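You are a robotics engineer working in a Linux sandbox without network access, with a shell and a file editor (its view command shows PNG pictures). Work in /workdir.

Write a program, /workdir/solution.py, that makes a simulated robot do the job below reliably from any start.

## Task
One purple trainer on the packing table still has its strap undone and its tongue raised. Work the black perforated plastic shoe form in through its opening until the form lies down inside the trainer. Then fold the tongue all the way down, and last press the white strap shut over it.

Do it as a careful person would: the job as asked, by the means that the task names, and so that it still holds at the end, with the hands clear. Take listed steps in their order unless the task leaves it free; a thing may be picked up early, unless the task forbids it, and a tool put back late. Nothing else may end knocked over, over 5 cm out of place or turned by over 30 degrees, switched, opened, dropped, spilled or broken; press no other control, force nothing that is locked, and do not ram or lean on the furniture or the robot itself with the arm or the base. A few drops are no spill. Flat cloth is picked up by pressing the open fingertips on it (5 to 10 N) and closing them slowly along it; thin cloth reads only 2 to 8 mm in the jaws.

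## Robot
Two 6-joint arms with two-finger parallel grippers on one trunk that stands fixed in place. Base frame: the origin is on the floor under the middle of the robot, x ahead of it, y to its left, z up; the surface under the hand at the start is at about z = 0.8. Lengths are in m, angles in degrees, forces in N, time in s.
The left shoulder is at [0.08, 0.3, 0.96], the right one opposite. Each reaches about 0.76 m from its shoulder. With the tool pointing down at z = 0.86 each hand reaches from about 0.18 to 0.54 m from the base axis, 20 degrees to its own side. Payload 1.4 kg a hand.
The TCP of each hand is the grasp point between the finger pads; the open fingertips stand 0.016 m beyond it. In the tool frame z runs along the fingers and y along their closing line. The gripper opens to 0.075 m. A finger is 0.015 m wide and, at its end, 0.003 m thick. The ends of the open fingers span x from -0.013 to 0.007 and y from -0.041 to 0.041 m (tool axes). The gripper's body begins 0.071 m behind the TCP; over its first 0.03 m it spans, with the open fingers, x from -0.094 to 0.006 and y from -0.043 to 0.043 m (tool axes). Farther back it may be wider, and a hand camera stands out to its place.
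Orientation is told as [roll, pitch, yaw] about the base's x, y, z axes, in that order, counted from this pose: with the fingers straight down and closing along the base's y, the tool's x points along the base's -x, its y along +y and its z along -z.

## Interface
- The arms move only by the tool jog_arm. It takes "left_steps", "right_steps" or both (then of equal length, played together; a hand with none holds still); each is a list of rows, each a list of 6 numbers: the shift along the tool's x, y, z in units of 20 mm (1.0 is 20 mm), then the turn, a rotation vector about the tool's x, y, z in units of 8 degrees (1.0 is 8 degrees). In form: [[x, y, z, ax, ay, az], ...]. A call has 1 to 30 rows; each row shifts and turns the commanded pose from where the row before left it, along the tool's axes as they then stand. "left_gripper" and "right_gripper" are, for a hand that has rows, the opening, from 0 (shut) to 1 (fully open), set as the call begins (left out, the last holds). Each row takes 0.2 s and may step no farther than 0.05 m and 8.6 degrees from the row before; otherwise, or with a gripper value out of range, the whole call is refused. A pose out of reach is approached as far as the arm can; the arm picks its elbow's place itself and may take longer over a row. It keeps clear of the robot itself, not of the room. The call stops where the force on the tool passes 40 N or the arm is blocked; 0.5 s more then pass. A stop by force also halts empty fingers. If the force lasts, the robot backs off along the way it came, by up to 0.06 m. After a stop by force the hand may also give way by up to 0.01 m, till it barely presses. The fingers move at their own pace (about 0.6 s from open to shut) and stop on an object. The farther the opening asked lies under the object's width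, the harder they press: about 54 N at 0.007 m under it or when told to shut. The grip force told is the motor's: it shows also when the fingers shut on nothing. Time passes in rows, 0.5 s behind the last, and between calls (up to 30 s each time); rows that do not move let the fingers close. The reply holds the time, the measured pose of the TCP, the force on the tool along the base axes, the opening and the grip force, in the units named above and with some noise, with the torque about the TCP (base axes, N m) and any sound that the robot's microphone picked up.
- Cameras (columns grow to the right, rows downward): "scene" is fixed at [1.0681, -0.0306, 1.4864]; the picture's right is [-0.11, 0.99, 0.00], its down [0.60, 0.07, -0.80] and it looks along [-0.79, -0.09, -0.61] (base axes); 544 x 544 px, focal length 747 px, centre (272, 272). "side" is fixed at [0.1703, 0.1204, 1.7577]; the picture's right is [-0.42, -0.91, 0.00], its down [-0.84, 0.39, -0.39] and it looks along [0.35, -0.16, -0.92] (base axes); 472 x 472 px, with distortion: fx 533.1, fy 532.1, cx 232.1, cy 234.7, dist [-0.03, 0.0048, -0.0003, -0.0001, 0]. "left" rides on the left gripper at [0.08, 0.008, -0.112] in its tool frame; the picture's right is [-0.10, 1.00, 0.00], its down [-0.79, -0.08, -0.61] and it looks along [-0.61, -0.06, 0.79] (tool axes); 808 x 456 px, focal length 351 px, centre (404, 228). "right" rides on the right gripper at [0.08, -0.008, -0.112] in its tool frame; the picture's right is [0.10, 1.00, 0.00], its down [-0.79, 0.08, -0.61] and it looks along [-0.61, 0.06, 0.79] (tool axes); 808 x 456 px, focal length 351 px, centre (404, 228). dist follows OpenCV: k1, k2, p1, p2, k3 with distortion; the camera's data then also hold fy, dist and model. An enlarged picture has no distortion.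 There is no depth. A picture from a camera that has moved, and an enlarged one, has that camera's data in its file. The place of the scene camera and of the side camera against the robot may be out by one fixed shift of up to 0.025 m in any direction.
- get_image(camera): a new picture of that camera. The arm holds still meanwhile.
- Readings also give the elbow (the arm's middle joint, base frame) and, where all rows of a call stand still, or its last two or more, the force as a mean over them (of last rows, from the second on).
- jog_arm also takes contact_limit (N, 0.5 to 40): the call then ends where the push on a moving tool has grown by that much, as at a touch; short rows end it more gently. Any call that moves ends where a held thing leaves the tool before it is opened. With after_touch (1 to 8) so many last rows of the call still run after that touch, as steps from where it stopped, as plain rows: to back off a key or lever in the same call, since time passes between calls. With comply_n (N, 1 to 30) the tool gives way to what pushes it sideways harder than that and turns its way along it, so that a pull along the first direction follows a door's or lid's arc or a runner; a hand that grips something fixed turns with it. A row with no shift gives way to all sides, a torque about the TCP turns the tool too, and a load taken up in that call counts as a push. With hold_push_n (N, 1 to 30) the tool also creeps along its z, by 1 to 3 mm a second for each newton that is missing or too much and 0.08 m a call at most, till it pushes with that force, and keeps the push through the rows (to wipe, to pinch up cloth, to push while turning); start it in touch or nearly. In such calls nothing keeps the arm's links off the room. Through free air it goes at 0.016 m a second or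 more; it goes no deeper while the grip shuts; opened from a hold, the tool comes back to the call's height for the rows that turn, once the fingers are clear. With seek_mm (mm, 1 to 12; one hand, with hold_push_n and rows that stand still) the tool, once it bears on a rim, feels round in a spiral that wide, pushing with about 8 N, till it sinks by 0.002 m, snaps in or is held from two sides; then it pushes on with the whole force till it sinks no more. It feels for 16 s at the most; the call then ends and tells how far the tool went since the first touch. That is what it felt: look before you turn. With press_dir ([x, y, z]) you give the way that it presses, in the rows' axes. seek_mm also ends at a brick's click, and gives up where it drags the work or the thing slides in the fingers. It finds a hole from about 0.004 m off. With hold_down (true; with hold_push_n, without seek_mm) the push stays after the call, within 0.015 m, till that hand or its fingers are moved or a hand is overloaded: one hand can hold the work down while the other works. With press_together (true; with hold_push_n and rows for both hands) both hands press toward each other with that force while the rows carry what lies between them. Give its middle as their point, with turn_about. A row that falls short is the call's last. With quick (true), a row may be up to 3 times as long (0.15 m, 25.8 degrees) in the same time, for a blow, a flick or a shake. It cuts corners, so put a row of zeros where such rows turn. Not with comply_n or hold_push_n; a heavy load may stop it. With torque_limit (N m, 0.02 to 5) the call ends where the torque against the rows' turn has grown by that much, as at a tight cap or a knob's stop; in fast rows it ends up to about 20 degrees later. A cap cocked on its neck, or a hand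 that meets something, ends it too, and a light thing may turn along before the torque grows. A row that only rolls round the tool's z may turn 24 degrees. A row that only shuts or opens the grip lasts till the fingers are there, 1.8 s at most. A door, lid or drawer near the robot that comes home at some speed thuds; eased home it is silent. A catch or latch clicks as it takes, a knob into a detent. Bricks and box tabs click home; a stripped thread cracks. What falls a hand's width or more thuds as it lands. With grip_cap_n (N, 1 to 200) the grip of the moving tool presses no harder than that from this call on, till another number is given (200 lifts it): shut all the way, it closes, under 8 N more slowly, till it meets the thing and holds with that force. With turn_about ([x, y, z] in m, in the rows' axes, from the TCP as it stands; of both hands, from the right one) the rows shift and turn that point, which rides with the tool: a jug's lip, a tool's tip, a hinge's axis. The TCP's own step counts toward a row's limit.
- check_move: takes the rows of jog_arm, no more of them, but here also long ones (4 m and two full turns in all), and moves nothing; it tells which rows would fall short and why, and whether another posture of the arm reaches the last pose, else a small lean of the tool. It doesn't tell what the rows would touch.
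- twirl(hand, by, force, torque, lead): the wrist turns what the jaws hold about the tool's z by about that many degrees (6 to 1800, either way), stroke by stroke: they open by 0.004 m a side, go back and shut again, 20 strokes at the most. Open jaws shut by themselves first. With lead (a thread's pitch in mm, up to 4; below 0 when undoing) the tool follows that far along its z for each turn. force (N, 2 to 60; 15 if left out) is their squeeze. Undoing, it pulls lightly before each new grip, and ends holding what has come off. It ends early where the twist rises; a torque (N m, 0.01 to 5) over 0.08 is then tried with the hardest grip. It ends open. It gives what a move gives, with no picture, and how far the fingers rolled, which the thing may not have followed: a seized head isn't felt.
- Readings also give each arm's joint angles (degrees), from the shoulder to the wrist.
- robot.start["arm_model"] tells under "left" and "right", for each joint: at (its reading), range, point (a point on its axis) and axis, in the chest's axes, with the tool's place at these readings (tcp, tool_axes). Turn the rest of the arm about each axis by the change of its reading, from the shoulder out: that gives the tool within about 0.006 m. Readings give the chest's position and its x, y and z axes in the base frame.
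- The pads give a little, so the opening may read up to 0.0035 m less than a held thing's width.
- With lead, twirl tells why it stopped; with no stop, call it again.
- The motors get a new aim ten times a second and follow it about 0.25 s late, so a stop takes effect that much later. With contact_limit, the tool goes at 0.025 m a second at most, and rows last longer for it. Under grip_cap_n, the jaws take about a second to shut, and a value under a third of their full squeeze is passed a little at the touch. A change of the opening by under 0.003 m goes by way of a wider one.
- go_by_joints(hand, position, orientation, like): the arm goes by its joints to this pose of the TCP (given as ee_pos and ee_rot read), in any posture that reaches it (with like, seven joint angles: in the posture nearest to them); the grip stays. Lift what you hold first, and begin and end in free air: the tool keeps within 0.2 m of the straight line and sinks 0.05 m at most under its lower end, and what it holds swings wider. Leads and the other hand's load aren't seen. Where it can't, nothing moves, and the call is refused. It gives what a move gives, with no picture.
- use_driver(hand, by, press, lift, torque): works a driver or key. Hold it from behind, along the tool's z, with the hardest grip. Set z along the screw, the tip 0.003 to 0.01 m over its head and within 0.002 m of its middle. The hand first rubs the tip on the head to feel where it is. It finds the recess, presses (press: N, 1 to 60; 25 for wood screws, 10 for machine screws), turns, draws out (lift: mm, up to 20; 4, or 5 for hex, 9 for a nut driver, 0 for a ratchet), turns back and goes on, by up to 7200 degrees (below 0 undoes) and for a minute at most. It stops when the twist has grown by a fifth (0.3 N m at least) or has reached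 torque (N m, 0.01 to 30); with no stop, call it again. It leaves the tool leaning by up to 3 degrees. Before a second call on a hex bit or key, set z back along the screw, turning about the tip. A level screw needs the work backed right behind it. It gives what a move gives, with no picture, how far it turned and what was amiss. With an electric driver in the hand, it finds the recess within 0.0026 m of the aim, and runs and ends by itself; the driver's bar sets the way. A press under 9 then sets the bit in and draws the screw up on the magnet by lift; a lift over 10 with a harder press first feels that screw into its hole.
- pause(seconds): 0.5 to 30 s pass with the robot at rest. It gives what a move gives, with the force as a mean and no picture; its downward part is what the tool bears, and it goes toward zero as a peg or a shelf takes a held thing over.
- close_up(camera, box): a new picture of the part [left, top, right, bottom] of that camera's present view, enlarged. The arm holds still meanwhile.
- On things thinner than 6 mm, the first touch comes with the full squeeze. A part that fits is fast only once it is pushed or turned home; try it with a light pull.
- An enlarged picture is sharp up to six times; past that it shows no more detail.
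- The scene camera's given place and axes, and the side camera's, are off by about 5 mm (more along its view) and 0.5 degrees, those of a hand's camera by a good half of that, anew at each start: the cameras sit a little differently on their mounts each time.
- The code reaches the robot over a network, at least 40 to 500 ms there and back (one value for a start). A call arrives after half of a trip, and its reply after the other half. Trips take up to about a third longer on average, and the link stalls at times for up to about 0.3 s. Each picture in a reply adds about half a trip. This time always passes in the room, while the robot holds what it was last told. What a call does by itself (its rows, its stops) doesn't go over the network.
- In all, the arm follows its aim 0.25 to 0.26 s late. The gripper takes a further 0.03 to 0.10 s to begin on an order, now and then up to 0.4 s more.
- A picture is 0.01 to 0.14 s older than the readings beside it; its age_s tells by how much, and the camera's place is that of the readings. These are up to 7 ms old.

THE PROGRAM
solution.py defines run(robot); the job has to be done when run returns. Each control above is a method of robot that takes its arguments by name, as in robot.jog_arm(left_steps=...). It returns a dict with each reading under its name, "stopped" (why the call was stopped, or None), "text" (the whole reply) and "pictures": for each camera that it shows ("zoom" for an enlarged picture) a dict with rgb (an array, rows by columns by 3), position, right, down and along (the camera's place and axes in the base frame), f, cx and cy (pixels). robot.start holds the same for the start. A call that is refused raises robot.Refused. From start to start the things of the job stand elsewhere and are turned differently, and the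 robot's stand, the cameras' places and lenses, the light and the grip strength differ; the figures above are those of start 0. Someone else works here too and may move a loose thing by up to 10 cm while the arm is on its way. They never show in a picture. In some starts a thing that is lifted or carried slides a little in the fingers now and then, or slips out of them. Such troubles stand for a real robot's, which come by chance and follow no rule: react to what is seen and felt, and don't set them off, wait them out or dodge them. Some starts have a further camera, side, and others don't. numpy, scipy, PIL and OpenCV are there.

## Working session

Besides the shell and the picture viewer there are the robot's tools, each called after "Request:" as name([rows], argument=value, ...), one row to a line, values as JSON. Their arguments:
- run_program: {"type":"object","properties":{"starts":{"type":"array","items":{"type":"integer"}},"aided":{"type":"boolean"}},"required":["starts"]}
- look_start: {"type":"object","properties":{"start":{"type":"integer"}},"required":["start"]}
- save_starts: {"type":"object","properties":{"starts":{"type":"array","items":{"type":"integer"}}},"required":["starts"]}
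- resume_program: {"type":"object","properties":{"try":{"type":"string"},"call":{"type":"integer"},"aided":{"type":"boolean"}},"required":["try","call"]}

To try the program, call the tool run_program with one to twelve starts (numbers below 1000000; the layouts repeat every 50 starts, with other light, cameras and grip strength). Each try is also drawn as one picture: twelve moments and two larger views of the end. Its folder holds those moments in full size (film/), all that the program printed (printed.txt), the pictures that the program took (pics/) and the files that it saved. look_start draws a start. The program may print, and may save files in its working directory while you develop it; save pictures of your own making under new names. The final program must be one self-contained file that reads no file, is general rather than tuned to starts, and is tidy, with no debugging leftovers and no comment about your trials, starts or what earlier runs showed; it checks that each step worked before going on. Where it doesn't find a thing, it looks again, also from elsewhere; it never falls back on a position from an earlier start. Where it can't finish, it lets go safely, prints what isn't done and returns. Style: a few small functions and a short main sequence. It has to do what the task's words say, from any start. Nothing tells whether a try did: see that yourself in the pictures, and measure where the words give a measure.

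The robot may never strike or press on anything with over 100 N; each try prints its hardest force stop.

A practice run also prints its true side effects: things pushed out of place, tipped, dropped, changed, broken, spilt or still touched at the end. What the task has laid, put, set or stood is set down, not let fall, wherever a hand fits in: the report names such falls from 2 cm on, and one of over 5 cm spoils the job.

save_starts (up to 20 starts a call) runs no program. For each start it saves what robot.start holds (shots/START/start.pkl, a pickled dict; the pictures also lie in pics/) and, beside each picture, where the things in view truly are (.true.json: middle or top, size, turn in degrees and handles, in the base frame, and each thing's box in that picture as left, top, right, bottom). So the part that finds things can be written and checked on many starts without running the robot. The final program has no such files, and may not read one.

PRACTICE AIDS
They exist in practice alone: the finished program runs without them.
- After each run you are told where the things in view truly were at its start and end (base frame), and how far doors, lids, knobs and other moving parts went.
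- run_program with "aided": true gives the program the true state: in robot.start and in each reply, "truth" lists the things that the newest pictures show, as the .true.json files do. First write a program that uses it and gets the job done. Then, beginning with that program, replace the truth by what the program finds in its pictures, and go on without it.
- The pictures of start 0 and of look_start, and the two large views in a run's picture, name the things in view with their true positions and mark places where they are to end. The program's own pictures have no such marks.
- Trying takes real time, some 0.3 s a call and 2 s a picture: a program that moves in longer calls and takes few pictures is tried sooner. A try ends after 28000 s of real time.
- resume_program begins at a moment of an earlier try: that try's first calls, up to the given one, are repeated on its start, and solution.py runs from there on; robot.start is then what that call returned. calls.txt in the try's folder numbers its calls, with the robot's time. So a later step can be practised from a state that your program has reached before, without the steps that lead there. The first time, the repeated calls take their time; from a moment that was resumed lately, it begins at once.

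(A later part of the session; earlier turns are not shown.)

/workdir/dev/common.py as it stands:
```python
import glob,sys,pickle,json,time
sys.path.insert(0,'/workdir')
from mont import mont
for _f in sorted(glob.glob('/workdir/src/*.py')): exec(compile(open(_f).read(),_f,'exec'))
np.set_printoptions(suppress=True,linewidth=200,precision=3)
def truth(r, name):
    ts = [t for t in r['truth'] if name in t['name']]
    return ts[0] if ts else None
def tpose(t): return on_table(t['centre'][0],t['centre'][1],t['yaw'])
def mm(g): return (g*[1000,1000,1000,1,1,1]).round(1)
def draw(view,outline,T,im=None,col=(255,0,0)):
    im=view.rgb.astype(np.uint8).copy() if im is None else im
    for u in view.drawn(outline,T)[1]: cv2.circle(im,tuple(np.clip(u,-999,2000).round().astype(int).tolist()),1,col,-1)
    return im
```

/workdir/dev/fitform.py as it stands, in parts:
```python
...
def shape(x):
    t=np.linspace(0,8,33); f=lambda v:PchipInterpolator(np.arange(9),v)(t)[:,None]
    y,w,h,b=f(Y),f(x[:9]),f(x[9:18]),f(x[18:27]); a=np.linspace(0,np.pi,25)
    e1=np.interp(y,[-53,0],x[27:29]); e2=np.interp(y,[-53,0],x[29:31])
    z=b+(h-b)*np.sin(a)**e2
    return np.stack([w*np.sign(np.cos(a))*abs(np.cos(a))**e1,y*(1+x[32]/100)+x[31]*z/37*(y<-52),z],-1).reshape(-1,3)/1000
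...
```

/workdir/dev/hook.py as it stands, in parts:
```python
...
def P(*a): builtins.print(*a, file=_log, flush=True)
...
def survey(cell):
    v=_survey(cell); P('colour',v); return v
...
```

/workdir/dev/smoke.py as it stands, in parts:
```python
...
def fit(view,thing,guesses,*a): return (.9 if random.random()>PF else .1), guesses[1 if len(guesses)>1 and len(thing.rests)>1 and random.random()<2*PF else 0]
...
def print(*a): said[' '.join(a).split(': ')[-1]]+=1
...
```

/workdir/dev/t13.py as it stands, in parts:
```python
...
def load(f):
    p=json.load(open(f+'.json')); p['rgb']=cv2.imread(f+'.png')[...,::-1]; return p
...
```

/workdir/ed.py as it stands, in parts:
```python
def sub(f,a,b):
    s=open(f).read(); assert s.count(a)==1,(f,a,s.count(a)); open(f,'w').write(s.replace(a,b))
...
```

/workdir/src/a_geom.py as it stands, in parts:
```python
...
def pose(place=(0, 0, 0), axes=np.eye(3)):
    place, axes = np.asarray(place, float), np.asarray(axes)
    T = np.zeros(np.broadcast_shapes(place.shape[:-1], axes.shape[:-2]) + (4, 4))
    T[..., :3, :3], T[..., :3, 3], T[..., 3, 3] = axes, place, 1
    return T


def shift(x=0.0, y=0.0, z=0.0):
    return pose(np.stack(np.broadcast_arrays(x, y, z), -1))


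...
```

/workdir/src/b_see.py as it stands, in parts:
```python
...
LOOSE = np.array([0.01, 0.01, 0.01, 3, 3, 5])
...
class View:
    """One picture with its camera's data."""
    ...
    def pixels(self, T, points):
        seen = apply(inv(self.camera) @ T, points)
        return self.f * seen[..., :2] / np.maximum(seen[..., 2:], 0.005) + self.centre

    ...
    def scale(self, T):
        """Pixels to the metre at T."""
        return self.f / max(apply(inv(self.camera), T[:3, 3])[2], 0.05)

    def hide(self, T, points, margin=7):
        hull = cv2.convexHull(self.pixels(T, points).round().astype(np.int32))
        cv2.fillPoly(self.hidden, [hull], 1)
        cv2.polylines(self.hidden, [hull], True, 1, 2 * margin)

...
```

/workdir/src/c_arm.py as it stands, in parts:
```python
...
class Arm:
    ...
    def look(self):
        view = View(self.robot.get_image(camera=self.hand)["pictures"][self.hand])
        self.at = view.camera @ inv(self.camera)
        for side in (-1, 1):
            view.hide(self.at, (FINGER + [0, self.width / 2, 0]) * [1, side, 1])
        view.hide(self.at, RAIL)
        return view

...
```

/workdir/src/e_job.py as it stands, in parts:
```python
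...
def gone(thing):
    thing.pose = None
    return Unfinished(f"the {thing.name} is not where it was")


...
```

```bash
cd /workdir && cat src/c_arm.py src/d_plan.py
```

```text
# ---------------------------------------------------------------- moving

FINGER = np.array([(-9, 0, 16), (6, 0, 16), (6, 3, 16), (-9, 3, 16), (6, 8, -12), (6, 0, -58), (6, 25, -52),
                   (-94, 0, -48), (-94, 25, -52)]) / 1000  # tool frame, y counted from the pad
RAIL, BODY, CAMERA = (np.array([*product(*box)]) / 1000 for box in (
    ((-94, 6), (-63, 63), (-58, -100)), ((-94, 6), (-45, 45), (-100, -180)), ((6, 100), (-24, 24), (-100, -135))))
HAND = [np.concatenate([(FINGER + [0, 0.021, 0]) * [1, side, 1] for side in (-1, 1)]), RAIL, BODY, CAMERA]
FINGERTIPS = (-0.002, 0, 0.016)
CLEAR = TABLE + 0.2
FRICTION_LAG = np.array([0.2, 0.62, 0.33, 0.28, 0.25, 0.24])  # degrees by which each joint trails its command
GRAVITY_LAG = np.array([0, -0.15, 0, 0, 0, 0])
OPEN = 0.075


class Arm:
    """One arm: at is the pose that it reads, aim the pose last asked of it and sent the command that went with that."""

    def __init__(self, robot, hand):
        self.robot, self.hand = robot, hand
        self.read(robot.start)
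        self.aim = self.sent = self.at
        self.camera = inv(self.at) @ View(robot.start["pictures"][hand]).camera

    def read(self, reply):
        axes = Rotation.from_euler("xyz", reply[self.hand + "_ee_rot"], degrees=True).as_matrix()
        self.at = pose(reply[self.hand + "_ee_pos"], axes) @ DOWN
        self.width = reply[self.hand + "_gripper_width"]
        self.force = np.array(reply[self.hand + "_contact_force"])
        self.reply = reply

    def send(self, rows, grip, **options):
        """Play the rows; False if the arm was stopped on the way."""
        if grip is not None:
            options[self.hand + "_gripper"] = float(np.clip(grip / OPEN, 0, 1))
        for first in range(0, len(rows), 30):
            self.read(self.robot.jog_arm(**{self.hand + "_steps": rows[first:first + 30].tolist()}, **options))
            if self.reply["stopped"]:
                self.aim = self.sent = self.at
                return False
        return True

    def posture(self, T):
        """The joint angles for T, with the fingers leaning outward by as little as the reach demands."""
        across = unit(np.cross(T[:3, 3] - shoulder(self.hand), (0, 0, 1)))
        q, room = joints(self.hand, pose(T[:3, 3], (spin(np.outer(np.arange(50), across)) @ T)[:, :3, :3]))
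        if room.max() < 0:
            raise Unfinished("a place is out of the arm's reach")
        return q[np.argmax(room >= min(2, room.max()))]

    def follow(self, poses, grip=None, step=0.035, friction=FRICTION_LAG, **options):
        """Go through the poses in straight lines, each joint led by as much as it trails."""
        q = [joints(self.hand, self.at)[0]] + [self.posture(T) for T in stepped([self.at, *poses], step, 6.5)[1:]]
        heading, line = np.zeros(6), [self.sent]
        for before, after in zip(q, q[1:]):
            heading = np.clip(heading + (after - before) / 0.12, -1, 1)
            line.append(tool_poses(self.hand, np.clip(after + heading * friction + GRAVITY_LAG, JOINT_LOW, JOINT_HIGH)))
        self.aim, self.sent = tool_poses(self.hand, q[-1]), line[-1]
        line = stepped(line, 0.049, 8.5)
        return self.send(np.array([gap(np.eye(4), T) for T in inv(line[:-1]) @ line[1:]]) / ([0.02] * 3 + [8] * 3), grip, **options)

    def reach(self, T, grip=None, step=0.035):
        """Go straight to T, and correct by the friction that the joints have shown."""
        if self.follow([T], grip, step) and self.miss() > 0.0015:
            lag = abs(joints(self.hand, self.sent)[0] - joints(self.hand, self.at)[0] - GRAVITY_LAG)
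            self.follow([T], friction=np.clip(lag, 0.6 * FRICTION_LAG, 2 * FRICTION_LAG))

    def travel(self, T, grip=None, pace=6):
        """Go up, across above everything on the table, and down to T."""
        here, there = joints(self.hand, self.at)[0], self.posture(T)
        q = np.linspace(here, there, int(norm(there - here) / 15) + 2)
        for _ in range(4):
            q[:, 1] -= 110 * np.maximum(CLEAR - apply(tool_poses(self.hand, q), np.concatenate(HAND))[..., 2].min(1), 0)
        q = np.r_[[here], q, [there]]
        length = np.r_[0, np.cumsum(norm(np.diff(q, axis=0) * [2, 2, 2, 1, 1, 1], axis=1))]
        at = np.linspace(0, length[-1], int(length[-1] / pace) + 2)[1:]
        if not self.follow(tool_poses(self.hand, np.stack([np.interp(at, length, c) for c in q.T], -1)), grip):
            raise Unfinished("the arm was stopped on its way")
        if self.miss() > 0.015:
            self.restate()

    def miss(self):
        return norm(gap(self.at, self.aim)[:3])

    def restate(self):
        """Rows are relative, so one that fell short shifts all later ones; giving the pose outright undoes that."""
        angles = Rotation.from_matrix((self.aim @ DOWN)[:3, :3]).as_euler("xyz", degrees=True)
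        self.read(self.robot.go_by_joints(hand=self.hand, position=self.aim[:3, 3].tolist(), orientation=angles.tolist(),
                                          like=list(self.reply[self.hand + "_joint angles"])))
        self.sent = self.aim

    def above(self, T, height):
        """T, lifted by about this height by the shoulder alone."""
        return tool_poses(self.hand, self.posture(T) - [0, 115 * height, 0, 0, 0, 0])

    def grip(self, width, **options):
        self.send(np.zeros((2, 6)), width, **options)
        self.send(np.zeros((2, 6)), None)

    def pinch(self):
        """Shut the fingers gently, then firmly."""
        for force in (5, 200):
            self.grip(0, grip_cap_n=force)

    def tips(self, T):
        """Where the fingertips are in the frame T (mm)."""
        return 1000 * apply(inv(T) @ self.at, FINGERTIPS)

    def look(self):
        view = View(self.robot.get_image(camera=self.hand)["pictures"][self.hand])
        self.at = view.camera @ inv(self.camera)
        for side in (-1, 1):
            view.hide(self.at, (FINGER + [0, self.width / 2, 0]) * [1, side, 1])
        view.hide(self.at, RAIL)
        return view

    def park(self, outward=40):
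        """Fold back, high up, with the camera looking out over the table."""
        T = tool_poses(self.hand, np.array([outward * SIDE[self.hand], -18, 95, 78, 0, 0]))
        if norm(gap(self.at, T)[:3]) > 0.03:
            self.travel(T)


def tool(x, y, z, lean=0, about=180, tilt=0):
    """A tool pose in a thing's frame, with the fingertips at x, y, z (mm) and closing across the thing.

    The fingers lean away from the hand's camera, which is at the thing's back (about 0) or front (180); tilt is sideways.
    """
    return (shift(x / 1000, y / 1000, z / 1000) @ turn("z", about) @ turn("y", tilt) @ turn("x", lean)
            @ turn("z", 90) @ DOWN @ inv(pose(FINGERTIPS)))


def clearance(T, points):
    """How far the hand at T stays from the points."""
    local = apply(inv(T), points)
    faces = [ConvexHull(part).equations for part in HAND]
    return np.min([(local @ face[:, :3].T + face[:, 3]).max(-1).min(-1) for face in faces], 0)


# ---------------------------------------------------------------- the two things

# The tool's pose in the thing's frame, the thing's width there, how bad the grip is, and how far below it the hand aims.
Grip = namedtuple("Grip", "pose width cost bearing", defaults=[0])


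class Form:
    name, middle = "shoe form", (0, 0, 0.015)
    rests = np.eye(4), shift(z=0.009) @ turn("x", -11) @ turn("y", 180) @ shift(z=-0.018)  # upright, on its back
    hub = on_table(0.51, 0.05, 0)
    sure = 0.65  # so much of its outline has to show
    pose, overturned, lifted, failed_grips = None, False, False, ()

    def shade(self, view, T):
        return view.black(T)

    def outline(self, eye):
        return form_outline(eye)

    def grips(self):
        """Grips across the widest part, with the lower fingertip on the table; for more reach, both fingertips on the ridge."""
        across = [Grip(tool(0, 3, 0.13 * abs(lean) + 0.62 * abs(tilt), lean, about, tilt), 0.0515,
                       (lean / 30) ** 2 + (tilt / 5) ** 2, 0.005)
                  for lean in range(-20, 41, 10) for about in (0, 180) for tilt in range(-10, 11, 5)]
        return across + [Grip(tool(0, 0, 27, lean, 90 * side, 12 * side), 0.04, 9 + (lean / 40) ** 2, 0.028)
                         for lean in range(0, 51, 10) for side in (-1, 1)]

    def close_on(self, arm, T):
        """The sides slope, so only a light grip with the fingertips right down holds."""
        arm.follow([arm.above(T, 0.018), T, shift(z=-0.014) @ T], step=0.005)
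        arm.follow([shift(z=arm.at[2, 3] - T[2, 3] - 0.001) @ T])
        arm.grip(0.04, grip_cap_n=4)


class Trainer:
    name, middle = "trainer", (0, -0.03, 0.07)
    rests = (np.eye(4),)
    hub = on_table(0.52, -0.25, 0)
    sure = 0.4
    pose, home, overturned, failed_grips = None, None, False, ()
    tongue, strap_shut = TONGUE_RAISED, False

    def shade(self, view, T):
        return view.purple()

    def outline(self, eye):
        return trainer_outline(eye, self.tongue)

    def covers(self, T):
        return (abs(apply(inv(self.pose), T[:3, 3])[:2]) < (0.05, 0.125)).all()

    def collar_pinches(self):
        """Pinches along either side of the collar, which may splay outward, that keep clear of tongue, strap and heel."""
        lean, about, splay, side, y = np.mgrid[0:56:5, 0:181:180, -10:36:5, -1:2:2, -80:-31:8].reshape(5, -1)
        rim_x, rim_y, rim_z = np.transpose(COLLAR[::-1])
        poses = tool(side * (2 - np.interp(y, rim_y, rim_x)), y, np.interp(y, rim_y, rim_z) - 12,
                     lean, about + side * y / 7, (splay - 12) * np.where(about, -side, side))
        others = np.array(HEEL if self.strap_shut else HEEL + OPEN_STRAP) / 1000
        free = clearance(poses, np.r_[apply(tongue_at(self.tongue), PIPINGS[2][0]), others])
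        costs = ((lean - 20) / 20) ** 2 + ((splay - 4) / 10) ** 2 + ((y + 52) / 25) ** 2 + (0.008 / np.maximum(free, 0.001)) ** 2
        return [Grip(T, 0.011, cost) for T, cost in zip(poses[free > 0.002], costs[free > 0.002])]

    def grips(self):
        """Pinches on the collar; for more reach also on the raised tongue, or grips across the collar of the shut trainer."""
        grips = self.collar_pinches()
        if self.tongue == TONGUE_RAISED:
            grips += [Grip(tool(0, 42, 121, lean, 90 * side, 22 * side), 0.011, 7 + (lean / 25) ** 2)
                      for lean in range(-30, 41, 10) for side in (-1, 1)]
        if self.strap_shut:
            grips += [Grip(tool(0, -48, 62, lean, 180, tilt), 0.063, 1 + ((lean - 25) / 20) ** 2 + (tilt / 5) ** 2)
                      for lean in range(20, 61, 5) for tilt in range(-10, 11, 5)]
        return grips

    def close_on(self, arm, T):
        arm.follow([shift(z=0.025) @ T, shift(z=-0.003) @ T], step=0.006)
        if arm.at[2, 3] > T[2, 3] + 0.012:
            raise Unfinished("a finger came down on the trainer")
        arm.grip(0, grip_cap_n=15)
        if self.home is None:
            self.home = flat(self.pose)


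def share_out(fits, cost):
    """Divide a path among grips, given where each fits: the total cost, the first grip and the step where it lets go."""
    total, onward, end = 0, np.full(len(cost), np.inf), np.zeros(len(cost), int)
    for step in range(fits.shape[1] - 1, 0, -1):
        total = min(total, 4 * (fits.shape[1] - 1 - step) ** 3)
        end[total < onward] = step
        onward = np.where(fits[:, step] & fits[:, step - 1], np.minimum(onward, total) + cost / 30, np.inf)
        total = (onward + cost).min() + 3
    first = (onward + cost).argmin()
    return total, first, end[first]


def plan_slide(thing, goal, stretch=STRETCH):
    """The hand, grip and path for the first leg of the thing's way to the goal; it is turned at its hub, where there is room."""
    start, grips = flat(thing.pose), thing.grips()
    poses, _, costs, _ = map(np.array, zip(*grips))
    for failed in thing.failed_grips:
        costs += 4 * (norm((poses - failed) * [2, 2, 2, 40], axis=(1, 2)) < 1)
    shorter, plans = wrap(yaw_of(goal) - yaw_of(start)), []
    for angle in (shorter, shorter - np.copysign(360, shorter)):
        turning = on_table(*thing.hub[:2, 3], yaw_of(start) + np.linspace(0, angle, 4))
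        path = stepped([start, goal] if abs(angle) < 30 else [start, *turning, goal], 0.015, 6)
        room = np.concatenate([joints(hand, path @ poses[:, None], stretch)[1] for hand in SIDE])
        total, first, end = share_out(room > 8, np.tile(costs, 2))
        plans.append((total + len(path) / 20, list(SIDE)[first // len(grips)], grips[first % len(grips)], path[:end + 1]))
    total, *plan = min(plans, key=lambda plan: plan[0])
    if np.isfinite(total):
        return plan
    if stretch > STRETCH + 0.035:
        raise Unfinished(f"the {thing.name} is out of reach")
    return plan_slide(thing, goal, stretch + 0.012)  # the fingers will lean outward to make up for that
```

```bash
cd /workdir && cat src/e_job.py
```

```text
# ---------------------------------------------------------------- finding things and sliding them about

class Cell:
    """The robot's arms and what is known of the two things."""

    def __init__(self, robot):
        self.robot = robot
        self.left, self.right = Arm(robot, "left"), Arm(robot, "right")
        self.form, self.trainer = Form(), Trainer()

    def park(self, but=None):
        for arm in (self.left, self.right):
            if arm is not but:
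                arm.park()

    def views(self):
        """Pictures of the table from one place after another."""
        self.park()
        for camera in ("side", "scene"):
            if camera in self.robot.start["pictures"]:
                yield View(self.robot.get_image(camera=camera)["pictures"][camera])
        for arm, outward in ((self.right, 0), (self.right, -35), (self.left, -10), (self.left, -45)):
            self.park(but=arm)
            arm.park(outward)
            yield arm.look()


def find(cell, thing):
    if thing.pose is not None:
        return
    for view in cell.views():
        share, T = search(view, thing)
        if share > 0.7 and (thing is cell.trainer or not cell.trainer.covers(T)):
            thing.pose = flat(T)
            return
    raise Unfinished(f"the {thing.name} is nowhere to be seen")


def gone(thing):
    thing.pose = None
    return Unfinished(f"the {thing.name} is not where it was")


def look_at(arm, thing):
    """Correct the thing's pose by the hand's camera, which also takes out the hand's own error."""
    guesses = [flat(thing.pose) @ shift(z=z) @ turn("z", yaw) @ rest
               for z in (0, -0.009, 0.009, -0.018, 0.018) for yaw in (0, -10, 10) for rest in thing.rests]
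    view = arm.look()
    share, T = fit(view, thing, guesses, 0.035, LOOSE)
    if share < thing.sure:
        raise gone(thing)
    thing.overturned = bool(T[2, 2] < 0)
    thing.pose = T @ inv(thing.rests[thing.overturned])
    return view


def refine(view, thing, reach=0.008, enough=0.6):
    """Make sure from a closer view that the thing is still there, and take a small correction if it shows well."""
    rest = thing.rests[thing.overturned]
    share, T = fit(view, thing, [thing.pose @ rest], reach, LEVEL)
    if share < 0.28:
        raise gone(thing)
    if share > enough:
        thing.pose = T @ inv(rest)


def hover(arm, thing, grip, jaws):
    """Go to above the place of a grip, or short of it, upright enough for the camera to see the thing from above."""
    T = thing.pose @ grip
    lean = np.degrees(np.arcsin(-T[2, 0]))
    T = T @ turn("y", max(lean - 15, 0))
    short = 0.0007 * max(-joints(arm.hand, T)[1], 0)
    arm.travel(arm.above(pose(short * unit(shoulder(arm.hand) - T[:3, 3])) @ T, 0.075), jaws)
    look_at(arm, thing)


def drag(arm, thing, grip, path):
    """Take hold of the thing, slide it along the path and let go."""
    jaws = min(OPEN, grip.width + 0.03)
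    hover(arm, thing, grip.pose, jaws)
    arm.follow([arm.above(thing.pose @ grip.pose, 0.06)])
    arm.reach(arm.above(thing.pose @ grip.pose, 0.035))
    refine(arm.look(), thing)
    try:
        thing.close_on(arm, thing.pose @ grip.pose)
        if abs(arm.width - grip.width) > 0.009:
            raise Unfinished(f"the fingers have missed the {thing.name}")
        hold = inv(flat(thing.pose)) @ arm.at
        arm.follow(shift(z=-grip.bearing) @ [flat(thing.pose), *path[1:]] @ hold, step=0.02)
        thing.pose = flat(arm.at @ inv(hold))
    except Unfinished:
        thing.failed_grips += (grip.pose,)
        raise
    finally:
        arm.grip(jaws, grip_cap_n=200)
        arm.follow([arm.above(arm.at, 0.05)], step=0.01)


def bring(cell, thing, goal, distance, degrees):
    """Slide the thing over the table till it is this close to the goal."""
    find(cell, thing)
    for _ in range(6):
        if near(thing.pose, goal, distance, degrees):
            return
        hand, grip, path = plan_slide(thing, goal)
        arm = getattr(cell, hand)
        cell.park(but=arm)
        drag(arm, thing, grip, path)
    raise Unfinished(f"the {thing.name} does not get to its place")


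# ---------------------------------------------------------------- the job

WORK_PLACE = on_table(0.505, -0.33, 178)  # side-on to the right arm, with the heel toward the form
PICK_PLACE = on_table(0.505, -0.08, -143)
TURN_PLACE = on_table(0.5, 0.07, 180)
LAY_BACK = shift(-0.015, 0.03)  # from the pick place, away from the trainer
WALL_GRIP = tool(-18, -39, 6, -35, 194, -15)  # on the form's left wall, with one finger inside its open end
BEHIND_WALL = shift(0.007, -0.03) @ WALL_GRIP
HELD = tool(-16.5, -50, 2, -42, 193, -25)  # the form gives way a little to that pinch
RIM_GRIP = tool(-21, -30, 21, -35, 194)  # on the wall of a form that lies on its back

# The form's way in the trainer's frame: x, y, z of its nose (mm) and how far the nose points down.
BESIDE = [(-48, -28, 122, 35)]
ENTRY = [(0, -50, 115, 42), (0, -48, 94, 48), (0, -10, 51, 45), (0, 7, 35, 42), (0, 22, 24, 38), (0, 42, 19, 30)]
WITHDRAWAL = [(0, 22, 34, 36), (0, 5, 70, 45)]

# Fingertip paths in the trainer's frame, as arguments of tool().
VIEWPOINT = (0, 10, 195, 5)
SEAT = [(0, -22, 140, 20), (0, -38, 100, 20), (0, -36, 65, 20), (0, -30, 25, 20)]
TONGUE_SWEEP = [(0, 72, 170, 10), (0, 72, 118, 10), (0, 25, 118, 10), (0, 5, 110, 10), (0, -9, 98, 10), (0, -12, 60, 10)]
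STRAP_SWEEP = [(-50, -35, 195, 20), (-110, -35, 175, 20, 180, -26), (-114, 3, 135, 20, 180, -26), (-50, 3, 123, 20, 180, -15),
               (-30, 3, 118, 20, 180, -12), (-10, 3, 108, 20, 180, -9), (12, 3, 92, 20, 180, -6), (16, 3, 52, 20, 180, -6)]


def trace(cell, points, step=0.006):
    return cell.right.follow([cell.trainer.pose @ tool(*point) for point in points], step=step)


def press(cell, points, width):
    """Sweep the fingertips through the points and ease them off; the height (mm) at which they met resistance."""
    cell.right.grip(width, grip_cap_n=200)
    if not (trace(cell, points[:1], 0.02) and trace(cell, points[1:])):
        raise Unfinished("the arm was stopped on its way")
    height = cell.right.tips(cell.trainer.pose)[2]
    x, y, _, *leans = points[-1]
    trace(cell, [(x, y, height + 6, *leans)], 0.003)
    trace(cell, [(x, y, 135, *leans)], 0.012)
    return height


def survey(cell):
    """Have the trainer at the work place and look down on it; the colour seen in the front part of its opening."""
    arm, trainer = cell.right, cell.trainer
    bring(cell, trainer, WORK_PLACE, 0.03, 12)
    cell.park(but=arm)
    arm.travel(trainer.pose @ tool(*VIEWPOINT))
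    arm.grip(OPEN)
    view = look_at(arm, trainer)
    if not near(trainer.pose, WORK_PLACE, 0.03, 12):
        raise Unfinished("the trainer is not at the work place")
    return view.colour(trainer.pose @ shift(0, 0.003, 0.09))


def turn_over(arm, form):
    """Pinch the upturned wall, stand the form on its nose away from the trainer and let it tip onto its base."""
    arm.reach(arm.above(form.pose @ RIM_GRIP, 0.03))
    refine(arm.look(), form)
    arm.follow([shift(z=0.02) @ form.pose @ RIM_GRIP, form.pose @ RIM_GRIP], step=0.005)
    arm.pinch()
    upended = shift(z=0.061) @ TURN_PLACE @ turn("x", -108) @ RIM_GRIP
    arm.follow([shift(z=0.03) @ arm.at, shift(z=0.02) @ upended, upended], step=0.012)
    arm.grip(0.02)
    arm.follow([shift(y=-0.05, z=0.005) @ upended], step=0.005)
    form.pose = None


def pick_form(arm, form):
    """Slip a finger into the form's open end, along the table, and pinch its wall."""
    arm.reach(arm.above(form.pose @ BEHIND_WALL, 0.012))
    refine(arm.look(), form)
    arm.follow([shift(z=-0.012) @ form.pose @ BEHIND_WALL], step=0.005)
    level = shift(z=arm.at[2, 3] - (form.pose @ BEHIND_WALL)[2, 3] + 0.001) @ form.pose
    arm.follow([level @ BEHIND_WALL, level @ WALL_GRIP], step=0.004)
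    arm.pinch()


def lead_form(cell, points, grip, step):
    poses = [pose(np.divide(nose, 1000)) @ turn("x", -pitch) @ shift(y=-0.0535) for *nose, pitch in points]
    return cell.right.follow(cell.trainer.pose @ poses @ grip, step=step)


def hold_on_form(cell):
    """See how the form sits in the fingers and that the trainer is still there; the tool's pose in the form's frame."""
    arm = cell.right
    view, expected = arm.look(), arm.at @ inv(HELD)
    share, T = fit(view, cell.form, [expected], 0.012, IN_HAND)
    if share < 0.5 or norm(gap(T, expected)[3:]) > 15:
        raise Unfinished("the shoe form does not sit right in the fingers")
    view.hide(T, SHELL)
    refine(view, cell.trainer, 0.028, 0)
    return inv(T) @ arm.at


def carry_form(cell):
    """Lift the pinched form, lead it into the opening, nose first, and let go; or else lay it back on the table."""
    arm, form, place = cell.right, cell.form, cell.form.pose
    form.pose, form.lifted = None, True
    lift = np.array([shift(z=0.003) @ arm.at, shift(z=0.035) @ place @ HELD, shift(z=0.13) @ place @ turn("x", -15) @ HELD])
    if not (arm.follow(lift, step=0.015) and lead_form(cell, BESIDE, HELD, 0.015)) and "left the tool" in arm.reply["stopped"]:
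        raise Unfinished("the shoe form has slipped out of the fingers")
    try:
        lead_form(cell, BESIDE, hold_on_form(cell), 0.01)
        grip = hold_on_form(cell)
        lead_form(cell, ENTRY, grip, 0.005)
        if arm.miss() > 0.025:
            lead_form(cell, ENTRY[2::-1], grip, 0.005)
            raise Unfinished("the shoe form has not gone into the opening")
    except Unfinished:
        arm.follow(LAY_BACK @ lift[::-1], step=0.01)
        arm.grip(0.02)
        arm.follow([LAY_BACK @ place @ BEHIND_WALL], step=0.006)
        raise
    arm.grip(0.01)
    lead_form(cell, WITHDRAWAL, grip, 0.004)


def fetch_form(cell):
    arm, form = cell.right, cell.form
    bring(cell, cell.trainer, WORK_PLACE, 0.03, 12)
    find(cell, form)
    bring(cell, form, shift(x=min(0.5 - form.pose[0, 3], 0)) @ flat(form.pose), 0.075, 30)  # from far out, straight in first
    bring(cell, form, PICK_PLACE, 0.02, 6)
    survey(cell)
    hover(arm, form, WALL_GRIP, 0.018)
    if not near(form.pose, PICK_PLACE, 0.03, 11):
        raise Unfinished("the shoe form is not at its place")
    if form.overturned:
        turn_over(arm, form)
        raise Unfinished("the shoe form had to be turned over")
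    pick_form(arm, form)
    carry_form(cell)


def insert_form(cell):
    if not cell.form.lifted or survey(cell) != "black":
        fetch_form(cell)
    if press(cell, SEAT, 0.016) > 70 or survey(cell) != "black":
        raise Unfinished("the shoe form does not lie in the trainer")


def fold_tongue(cell):
    survey(cell)
    if press(cell, TONGUE_SWEEP, 0.02) < 100:
        cell.trainer.tongue = 0
    if cell.trainer.tongue or survey(cell) == "black":
        cell.trainer.tongue = TONGUE_RAISED
        raise Unfinished("the tongue is not down")


def press_strap(cell):
    survey(cell)
    if press(cell, STRAP_SWEEP, 0) > 106 or survey(cell) != "white":
        raise Unfinished("the strap is not shut")
    cell.trainer.strap_shut = True


def put_trainer_back(cell):
    if cell.trainer.home is not None:
        bring(cell, cell.trainer, cell.trainer.home, 0.033, 15)


def clear_hands(cell):
    cell.park()


def attempt(step, cell, tries=10):
    """Do the step; after a mishap let go and begin it anew."""
    for _ in range(tries):
        try:
            step(cell)
            return True
        except (Unfinished, cell.robot.Refused) as mishap:
            print(f"{step.__name__}: {mishap}")
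            if cell.right.width < 0.005:
                cell.right.grip(0.02)
    return False


def run(robot):
    cell = Cell(robot)
    steps = [insert_form, fold_tongue, press_strap]
    while steps and attempt(steps[0], cell):
        steps.pop(0)
    steps += [step for step in (put_trainer_back, clear_hands) if not attempt(step, cell)]
    if steps:
        print("Not done:", ", ".join(step.__name__ for step in steps))
```

```bash
cd /workdir && cat mk.sh brief.sh lg.sh ed.py; cat dev/hook.py dev/dbg.py dev/smoke.py dev/e24.py; ls runs | tail -20
```

```text
#!/bin/bash
cat /workdir/src/*.py /workdir/dev/dbg.py "$@" > /workdir/solution.py
python3 -m py_compile /workdir/solution.py
#!/bin/bash
# brief.sh run : one compact block per start
for d in /workdir/runs/$1_start*; do s=${d##*start}; echo "== $s: $(/workdir/lg.sh $1 $s | awk '
/^ see/{printf "%s%s ", substr($2,1,1), $3}
/grip<drag \[/{match($0,/w[0-9]+/); printf "%s%s ", toupper($2), substr($0,RSTART+1,RLENGTH-1)}
/grip<pick_form/{printf "PICK "}
/^(seat|tongue|strap) /{printf "%s=%d ", $1,$2}
/^colour/{printf "%s ", $2}
/^RESTATE/{printf "RESTATE "}
/passed its limit/{printf "FORCE "}
/left the tool/{printf "SLIP "}
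/^!!/{sub(/^!! [a-z_]*: /,""); printf "<%s> ", $0}')"; /workdir/lg.sh $1 $s | grep 'shoe' | tail -1 | cut -d'|' -f2; done
#!/bin/bash
# lg.sh run start [all]
sed 's/ t0 / /g; s/\[0.799, 0.83[67]\]//; s/<close_on//; s/<insert_form//; s/<attempt//; s/<ready_trainer//; s/<put_trainer_back//; s/stopped in row [0-9]* (\w* hand)//; s/; the comma.*|/|/; s/  */ /g; s/\. / /g; s/\.\]/]/g; s/\[ /[/g; s/ se [-0-9.]*//; s/shoe form/form/; s/, 0.852\]/]/; s/0\.\([0-9][0-9]\)/.\1/g; s/\.0 / /g; s/,//g' /workdir/runs/$1_start$2/log.txt
def sub(f,a,b):
    s=open(f).read(); assert s.count(a)==1,(f,a,s.count(a)); open(f,'w').write(s.replace(a,b))
def cut(f,a,b,new):
    s=open(f).read(); i=s.index(a); j=s.index(b,i) if b else len(s); open(f,'w').write(s[:i]+new+s[j:])
A,B,C,D,J=['/workdir/src/'+n for n in ('a_geom.py','b_see.py','c_arm.py','d_plan.py','e_job.py')]

# ---- debug hooks
_last={}
print0=print
import builtins
def P(*a): builtins.print(*a, file=_log, flush=True)
def print(*a): P('!!',*a); builtins.print(*a)
_send=Arm.send
import sys
def _send2(self,rows,grip,**o):
    ok=_send(self,rows,grip,**o); _last['r']=self.reply
    f=sys._getframe(1); names=[]
    while f and len(names)<3: names.append(f.f_code.co_name); f=f.f_back
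    if 'park' in names and ok: return ok
    if names[0]=='grip' and grip is not None: return ok
    st=state(self.reply); 
    if st!=_last.get('st') or not ok or names[0]=='grip':
        c=_last.get('cell'); tip=self.tips(c.trainer.pose).round() if 'trace' in names and c.trainer.pose is not None else mm(gap(self.aim,self.at))[:3]
        P('%.0fs'%self.reply['time_s'],self.hand[0],'<'.join(n for n in names if n!='follow'),tip,'w%.0f'%(self.width*1e3),'F%.0f'%self.force[2],(self.reply['stopped'] or '')[:70],'|',st if st!=_last.get('st') else '')
    _last['st']=st
    return ok
Arm.send=_send2
_fit=fit
def fit(view,thing,guesses,reach,spread,least=.4):
    s,T=_fit(view,thing,guesses,reach,spread,least)
    t=truth(_last.get('r',{}),'form' if 'form' in thing.name else 'right trainer')
    P('   see',thing.name,'%.2f'%s,mm(gap(tpose(t),T)) if t else (T[:3,3].round(3),yaw_of(T).round(),T[2,2].round(2)))
    save(draw(view,thing.outline,T),thing.name[-4:]); return s,T
_init=Cell.__init__
def _init2(self,robot):
    arms(robot); _init(self,robot); _last['cell']=self
Cell.__init__=_init2

_survey=survey
def survey(cell):
    v=_survey(cell); P('colour',v); return v
_press=press
def press(cell,pts,w):
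    h=_press(cell,pts,w); P('seat' if pts is SEAT else 'tongue' if pts is TONGUE_SWEEP else 'strap','%d'%h); return h
_colour=View.colour
def _colour2(self,T):
    spots = self.pixels(T, [*product((-0.003, 0, 0.003), (-0.005, 0, 0.005), [0])])
    c=np.median(sample(np.moveaxis(cv2.GaussianBlur(self.rgb,(0,0),.8),2,0).copy(), spots[None]), (1, 2))
    r=_colour(self,T); P('rgb',r,c.round(),'%.2f'%(np.log(c+12)@[.5,-1,.5])); return r
View.colour=_colour2
_restate=Arm.restate
def _restate2(self):
    m=mm(gap(self.aim,self.at)); _restate(self); P('RESTATE',m,mm(gap(self.aim,self.at)))
Arm.restate=_restate2
_ps=plan_slide
def plan_slide(t,g,*a):
    r=_ps(t,g,*a); P('plan',r[0],'w',r[1].width,'cost %.1f'%r[1].cost,'to',r[2][-1][:2,3],yaw_of(r[2][-1]).round()); return r
import pickle, time
_log = open('log.txt', 'w')
np.set_printoptions(suppress=True, linewidth=200, precision=3)
def P(*a): print(*a, file=_log, flush=True)
def mm(g): return (g*[1000,1000,1000,1,1,1]).round(1)
def truth(r, name):
    ts = [t for t in r.get('truth',[]) if name in t['name']]
    if len(ts)>1:
        s=[t for t in r['truth'] if 'right trainer' in t['name']]
        if s: ts.sort(key=lambda t:norm(np.subtract(t['centre'],s[0]['centre'])))
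    return ts[0] if ts else None
def tpose(t): return on_table(t['centre'][0],t['centre'][1],t['yaw'])
def state(r):
    s,f,t,st=[truth(r,n) for n in ('right trainer','form','tongue','loop strap')]
    o=''
    if s: o+='shoe %s %s t%s'%(s['centre'],s['yaw'],s['tilt'])
    if f and s: o+=' form %s y%.0f t%s %s'%((apply(inv(tpose(s)),f['centre'])*1000).round(),wrap(f['yaw']-s['yaw']),f['tilt'],f['foot_top_z'])
    elif f: o+=' formW %s y%s t%s'%(f['centre'],f['yaw'],f['tilt'])
    for n,k in (('tongue','tg'),('loop strap','st'),('strap end','se'),('outer side','co'),('inner side','ci')):
        t=truth(r,n)
        if t and abs(t['now']-{'tg':75,'st':88,'se':70.4}.get(k,0))>.3: o+=' %s %s'%(k,t['now'])
    return o
_n=[0]
def zoom(robot,c,cam='scene',rad=.16,name=''):
    if cam not in robot.start['pictures']: return None
    v=View(robot.start['pictures'][cam]); T=pose(c); u=v.pixels(T,[0,0,0]); n=v.rgb.shape[0]; w=min(n,int(2*rad*v.scale(T)))
    a=np.clip(u-w/2,0,n-w).astype(int)
    r=robot.close_up(camera=cam,box=[int(a[0]),int(a[1]),int(a[0])+w,int(a[1])+w])
    save(r['pictures']['zoom']['rgb'],cam+name); return r
def save(im,name=''):
    _n[0]+=1; cv2.imwrite('d%02d_%s.png'%(_n[0],name),np.asarray(im).astype(np.uint8)[...,::-1])
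def draw(view,outline,T,im=None,col=(255,0,0)):
    if im is None:
        im=view.rgb.astype(np.uint8).copy(); im[view.hidden>0,2]=120
    for u in view.drawn(outline,T)[1]: cv2.circle(im,tuple(np.clip(u,-999,2000).round().astype(int).tolist()),1,col,-1)
    return im

def rep(a,n):
    P('%.0fs'%a.reply['time_s'],n,'lag',mm(gap(a.aim,a.at))[:3],'w',a.width,'F',a.force.round(),(a.reply['stopped'] or '')[:70],'|',state(a.reply))
def seeform(a,F,F0=None):
    v=a.look(); sh=v.black(F); s,F1=slide(v,sh,form_outline,F,.03); b,F2=snap(v,sh,form_outline,F1,F,np.array([.01,.01,.01,3,3,3]))
    P('form %.2f %.2f'%(s,b),mm(gap(F if F0 is None else F0,F2))); save(draw(v,form_outline,F2),'f'); return F2
def seeshoe(a,S,S0=None,G=None,tongue=75):
    v=a.look(); ol=lambda e:trainer_outline(e,tongue)
    if G is not None: v.hide(a.at@inv(G),SHELL)
    sh=v.purple(); s,S1=slide(v,sh,ol,S,.03); b,S2=snap(v,sh,ol,S1,S,np.array([.01,.01,.01,3,3,3]))
    P('shoe %.2f %.2f'%(s,b),mm(gap(S if S0 is None else S0,S2))); save(draw(v,ol,S2),'s'); return S2
def seeheld(a,G):
    v=a.look(); H=a.at@inv(G); b,H=snap(v,v.black(H),form_outline,H,H,np.array([.005,.005,.005,5,5,5])); save(draw(v,form_outline,H),'h'); P('held',b,mm(gap(G,inv(H)@a.at)))
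def go(a,T,**k):
    a.reach(T,**k)
def arms(robot):
    s=robot.start
    for c in ('scene','side','left','right'):
        try:
            if c not in s['pictures']: s['pictures'].update(robot.get_image(camera=c)['pictures'])
        except robot.Refused: pass
    return Arm(robot,'left'),Arm(robot,'right')
def mv(a,T,**k): return a.follow([T],**k)
exec(open('dev/common.py').read())
import random, collections
S=pickle.load(open('shots/0/start.pkl','rb'))
class Mock:
    class Refused(Exception): pass
    def __init__(s):
        s.start=S; s.T={h:Arm(s,h).at for h in SIDE}; s.cam={h:Arm(s,h).camera for h in SIDE}; s.w={h:.075 for h in SIDE}
    def rep(s,stop=None):
        r=dict(S); r['stopped']=stop
        for h in SIDE:
            r[h+'_ee_pos']=s.T[h][:3,3]+(random.random()<PF)*.03; r[h+'_ee_rot']=Rotation.from_matrix((s.T[h]@DOWN)[:3,:3]).as_euler('xyz',degrees=True); r[h+'_gripper_width']=s.w[h]
        return r
    def jog_arm(s,**k):
        json.dumps(k)
        for h in SIDE:
            for row in k.get(h+'_steps',[]):
                assert norm(row[:3])*.02<=.05 and norm(row[3:])*8<=8.6
                s.T[h]=s.T[h]@pose(np.array(row[:3])*.02)@spin(np.array(row[3:])*8)
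            if h+'_gripper' in k: w=k[h+'_gripper']*.075; s.w[h]=.046 if abs(w-.04)<1e-4 else max(w,.003)
        return s.rep(random.choice(['left the tool','force']) if random.random()<PF/6 else None)
    def go_by_joints(s,**k): json.dumps(k); return s.rep()
    def get_image(s,camera):
        p=dict(S['pictures'][camera])
        if camera in SIDE:
            C=s.T[camera]@s.cam[camera]; p.update(position=C[:3,3],right=C[:3,0],down=C[:3,1],along=C[:3,2])
        return {'pictures':{camera:p}}
def fit(view,thing,guesses,*a): return (.9 if random.random()>PF else .1), guesses[1 if len(guesses)>1 and len(thing.rests)>1 and random.random()<2*PF else 0]
def search(view,thing): return .9,on_table(random.uniform(.45,.64),random.uniform(-.28,-.05) if thing.name=='trainer' else random.uniform(0,.25),random.uniform(-180,180))
View.colour=lambda s,T: random.choice(['black','white','purple'])
_g=Trainer.collar_pinches; _c={}
Trainer.collar_pinches=lambda s: list(_c.get((s.tongue,s.strap_shut)) or _c.setdefault((s.tongue,s.strap_shut),_g(s)))
said=collections.Counter(); _p=print
def print(*a): said[' '.join(a).split(': ')[-1]]+=1
for k in range(int(sys.argv[1])):
    random.seed(k); PF=.12 if k else 0; run(Mock())
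_p(dict(said))
def run(robot):
    cell=Cell(robot); cell.trainer.pose=tpose(truth(robot.start,'right trainer')); cell.park=lambda but=None:None
    survey(cell)
    r=robot.close_up(camera='right',box=[300,20,560,260]); v=View(r['pictures']['zoom']); P(v.rgb.shape); fit(v,cell.trainer,[cell.trainer.pose],.01,LOOSE)
    hover(cell.right,cell.trainer,tool(0,-60,85,15,0),OPEN)
    P('ridge',press(cell,[(0,-50,125,15,0),(0,-40,90,15,0),(0,-34,30,15,0)],.012))
    cell.right.grip(0)
    trace(cell,[(0,-85,115,25,0)],.02); save(cell.right.look().rgb,'a')
    for pts in ([(0,-82,85,25,0)],[(0,-70,58,25,0)],[(0,-62,40,25,0)],[(0,-56,26,25,0)]):
        _last['st']=None; trace(cell,pts)
    zoom(robot,cell.trainer.pose[:3,3]+[0,0,.08])
    trace(cell,[(0,-60,135,25,0)],.012)
    survey(cell)
046_start57
047_start57
048_start57
049_start57
050_start54
050_start57
050_start60
050_start64
051_start54
051_start57
051_start60
051_start64
052_start50
052_start52
052_start55
052_start59
052_start60
052_start63
053_start63
054_start63
```

```bash
cd /workdir && ls runs/054_start63 runs/054_start63/pics; for f in runs/054_start63/pics/*.json; do echo $f; python3 -c "
import json,sys
d=json.load(open('$f')); print({k:v for k,v in d.items()})" | cut -c1-420; done | head -14; ./lg.sh 054 63
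```

```text
runs/054_start63:
calls.txt
d01_iner.png
d02_iner.png
d03_iner.png
d04_a.png
d05_scene.png
d06_iner.png
film
film.png
log.txt
pics
printed.txt
solution.py

runs/054_start63/pics:
107_scene.json
107_scene.png
108_side.json
108_side.png
109_left.json
109_left.png
110_right.json
110_right.png
115_right.json
115_right.png
116_zoom.json
116_zoom.png
119_right.json
119_right.png
131_right.json
131_right.png
136_zoom.json
136_zoom.png
143_right.json
143_right.png
runs/054_start63/pics/107_scene.json
{'position': [1.158, 0.0862, 1.4443], 'right': [-0.3035, 0.9528, 0.0], 'down': [0.5058, 0.1611, -0.8474], 'along': [-0.8075, -0.2572, -0.5309], 'f': 740.2, 'cx': 272.0, 'cy': 272.0, 'age_s': 0.114}
runs/054_start63/pics/108_side.json
{'position': [0.2289, 0.1428, 1.7499], 'right': [-0.6857, -0.7278, 0.0], 'down': [-0.6695, 0.6307, -0.3924], 'along': [0.2856, -0.2691, -0.9198], 'f': 457.2, 'cx': 232.1, 'cy': 234.7, 'fy': 456.3, 'dist': [-0.03, 0.0048, -0.0003, -0.0001, 0], 'model': 'radial', 'age_s': 0.121}
runs/054_start63/pics/109_left.json
{'position': [0.1499, 0.3858, 1.1], 'right': [-0.5767, 0.8159, 0.0413], 'down': [0.3929, 0.2326, 0.8896], 'along': [0.7163, 0.5293, -0.4547], 'f': 351.0, 'cx': 404.0, 'cy': 228.0, 'age_s': 0.03}
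runs/054_start63/pics/110_right.json
{'position': [0.4786, -0.3348, 1.0587], 'right': [-0.8823, -0.1186, -0.4556], 'down': [-0.3851, 0.7386, 0.5534], 'along': [0.2708, 0.6636, -0.6973], 'f': 351.0, 'cx': 404.0, 'cy': 228.0, 'age_s': 0.035}
runs/054_start63/pics/115_right.json
{'position': [0.5105, -0.4197, 1.1245], 'right': [-0.9708, -0.129, -0.2021], 'down': [-0.2308, 0.7312, 0.642], 'along': [0.065, 0.67, -0.7396], 'f': 351.0, 'cx': 404.0, 'cy': 228.0, 'age_s': 0.042}
runs/054_start63/pics/116_zoom.json
{'position': [0.5105, -0.4197, 1.1245], 'right': [-0.9708, -0.129, -0.2022], 'down': [-0.2309, 0.7312, 0.642], 'along': [0.0651, 0.67, -0.7396], 'f': 666.9, 'cx': 354.6, 'cy': 395.2, 'age_s': 0.029}
runs/054_start63/pics/119_right.json
{'position': [0.5054, -0.151, 1.0651], 'right': [0.9791, 0.0961, 0.1792], 'down': [-0.0814, -0.6223, 0.7785], 'along': [0.1863, -0.7768, -0.6015], 'f': 351.0, 'cx': 404.0, 'cy': 228.0, 'age_s': 0.048}
215s r travel<survey [0.9 0.2 8.3] w10 F-4 | shoe [.519 -.318] -178 form [2 -4 44] y0 t6 [.819 .868]
219s r grip<survey<survey [0.8 0.9 8.9] w75 F-0 | 
 see trainer .59 [11 -3 0.8 -0.2 -1.8 -1.8]
rgb black [68 65 86] .14
colour black
(456 808 3)
 see trainer .91 [12.1 -3.5 3.5 -0.1 -2.6 -1.4]
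 see trainer .81 [9.6 4.6 2.2 1.1 -3.4 -1.2]
234s r grip<press<press [0.3 -0.2 6.3] w12 F-2 | 
240s r trace<press [-5 -38 59] w12 F12 | shoe [.519 -.318] -178 form [2 -7 46] y0 t4 [.824 .867] ci 0.6
242s r trace<press [-0 -35 70] w12 F-3 | shoe [.519 -.318] -178 form [2 -7 46] y0 t4 [.824 .867]
strap 59
ridge 59.060532351673295
246s r grip<run<<module> [1 -0.1 8.4] w0 F0 | 
251s r trace<run [-3 -82 95] w0 F2 | shoe [.519 -.318] -178 form [2 -6 45] y0 [.826 .863]
253s r trace<run [1 -68 65] w0 F2 | shoe [.517 -.315] 178 form [1 -5 44] y1 [.826 .863]
255s r trace<run [1 -62 55] w0 F6 | shoe [.516 -.314] 176 form [1 -5 44] y1 t3 [.823 .865]
257s r trace<run [0 -61 54] w0 F11 | shoe [.516 -.314] 176 form [1 -5 44] y1 t2 [.823 .865]
260s r trace<run [-4 -61 139] w0 F1 | shoe [.516 -.314] 176 form [1 -4 44] y1 t3 [.823 .865]
272s r grip<survey<survey [4.8 -2.1 8.3] w75 F-2 | 
 see trainer .54 [10.2 -2.9 1.8 0.2 -1.7 -1 ]
rgb black [65 64 78] .08
colour black
```

```bash
cd /workdir && cat > e_.py <<'EOF'
from ed import *
sub(B,'''    def hide(self, T, points, margin=7):''','''    def box(self, T, radius):
        """The part of the picture round T: left, top, right, bottom."""
        corners = self.pixels(T, (0, 0, 0)) + radius * self.scale(T) * np.array([[-1], [1]])
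        return np.clip(corners, 0, self.hidden.shape[::-1]).astype(int).ravel().tolist()

    def hide(self, T, points, margin=7):''')
sub(C,'''    def look(self):
        view = View(self.robot.get_image(camera=self.hand)["pictures"][self.hand])
''','''    def look(self, box=None):
        """The picture of the hand's camera, or an enlarged part of it, with the hand itself masked."""
        reply = self.robot.close_up(camera=self.hand, box=box) if box else self.robot.get_image(camera=self.hand)
        view = View(reply["pictures"]["zoom" if box else self.hand])
''')
sub(J,'''    if share < thing.sure:
        raise gone(thing)
''','''    if share < 0.75:  # an enlarged picture is exposed for the thing rather than for the room
        view = arm.look(view.box(thing.pose @ pose(thing.middle), 0.1))
        share, T = max((share, T), fit(view, thing, guesses, 0.035, LOOSE), key=lambda found: found[0])
    if share < thing.sure:
        raise gone(thing)
''')
sub(J,'''def survey(cell):
    """Have the trainer at the work place and look down on it; the colour seen in the front part of its opening."""''','''def survey(cell, y=-0.007):
    """Have the trainer at the work place and look down on it; the colour seen in its opening at y."""''')
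sub(J,'shift(0, 0.003, 0.09))','shift(0, y, 0.09))')
sub(J,'or survey(cell) != "white"','or survey(cell, 0.003) != "white"')
sub('dev/smoke.py','''    def get_image(s,camera):''','''    def close_up(s,camera,box):
        json.dumps(box); assert box[2]-box[0]>40 and box[3]-box[1]>40, box
        return {'pictures':{'zoom':s.get_image(camera)['pictures'][camera]}}
    def get_image(s,camera):''')
sub('dev/hook.py',"P('   see',thing.name,","P('   see',('Z' if view.f>352 and view.rgb.shape[1]>800 else '')+thing.name,")
EOF
python3 e_.py && time python3 dev/smoke.py 3 && ./mk.sh dev/hook.py
```

```text
{'the shoe form does not lie in the trainer': 4, 'the strap is not shut': 4, 'the fingers have missed the trainer': 1, 'the arm was stopped on its way': 8, 'the trainer is not where it was': 2, 'a finger came down on the trainer': 1, 'the shoe form is not where it was': 5, 'the shoe form had to be turned over': 2, 'the shoe form has slipped out of the fingers': 1, 'insert_form, fold_tongue, press_strap': 2}
real	0m12.359s
user	0m10.858s
sys	0m0.355s
```

```bash
cd /workdir && sed -i 's/^def survey(cell):/def survey(cell,*a):/; s/v=_survey(cell);/v=_survey(cell,*a);/' dev/hook.py && sed -i 's/substr(\$2,1,1), \$3}/substr($2,1,1), ($3=="form"?$4:$3)}/' brief.sh && ./mk.sh dev/hook.py
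```

```text
(no output)
```

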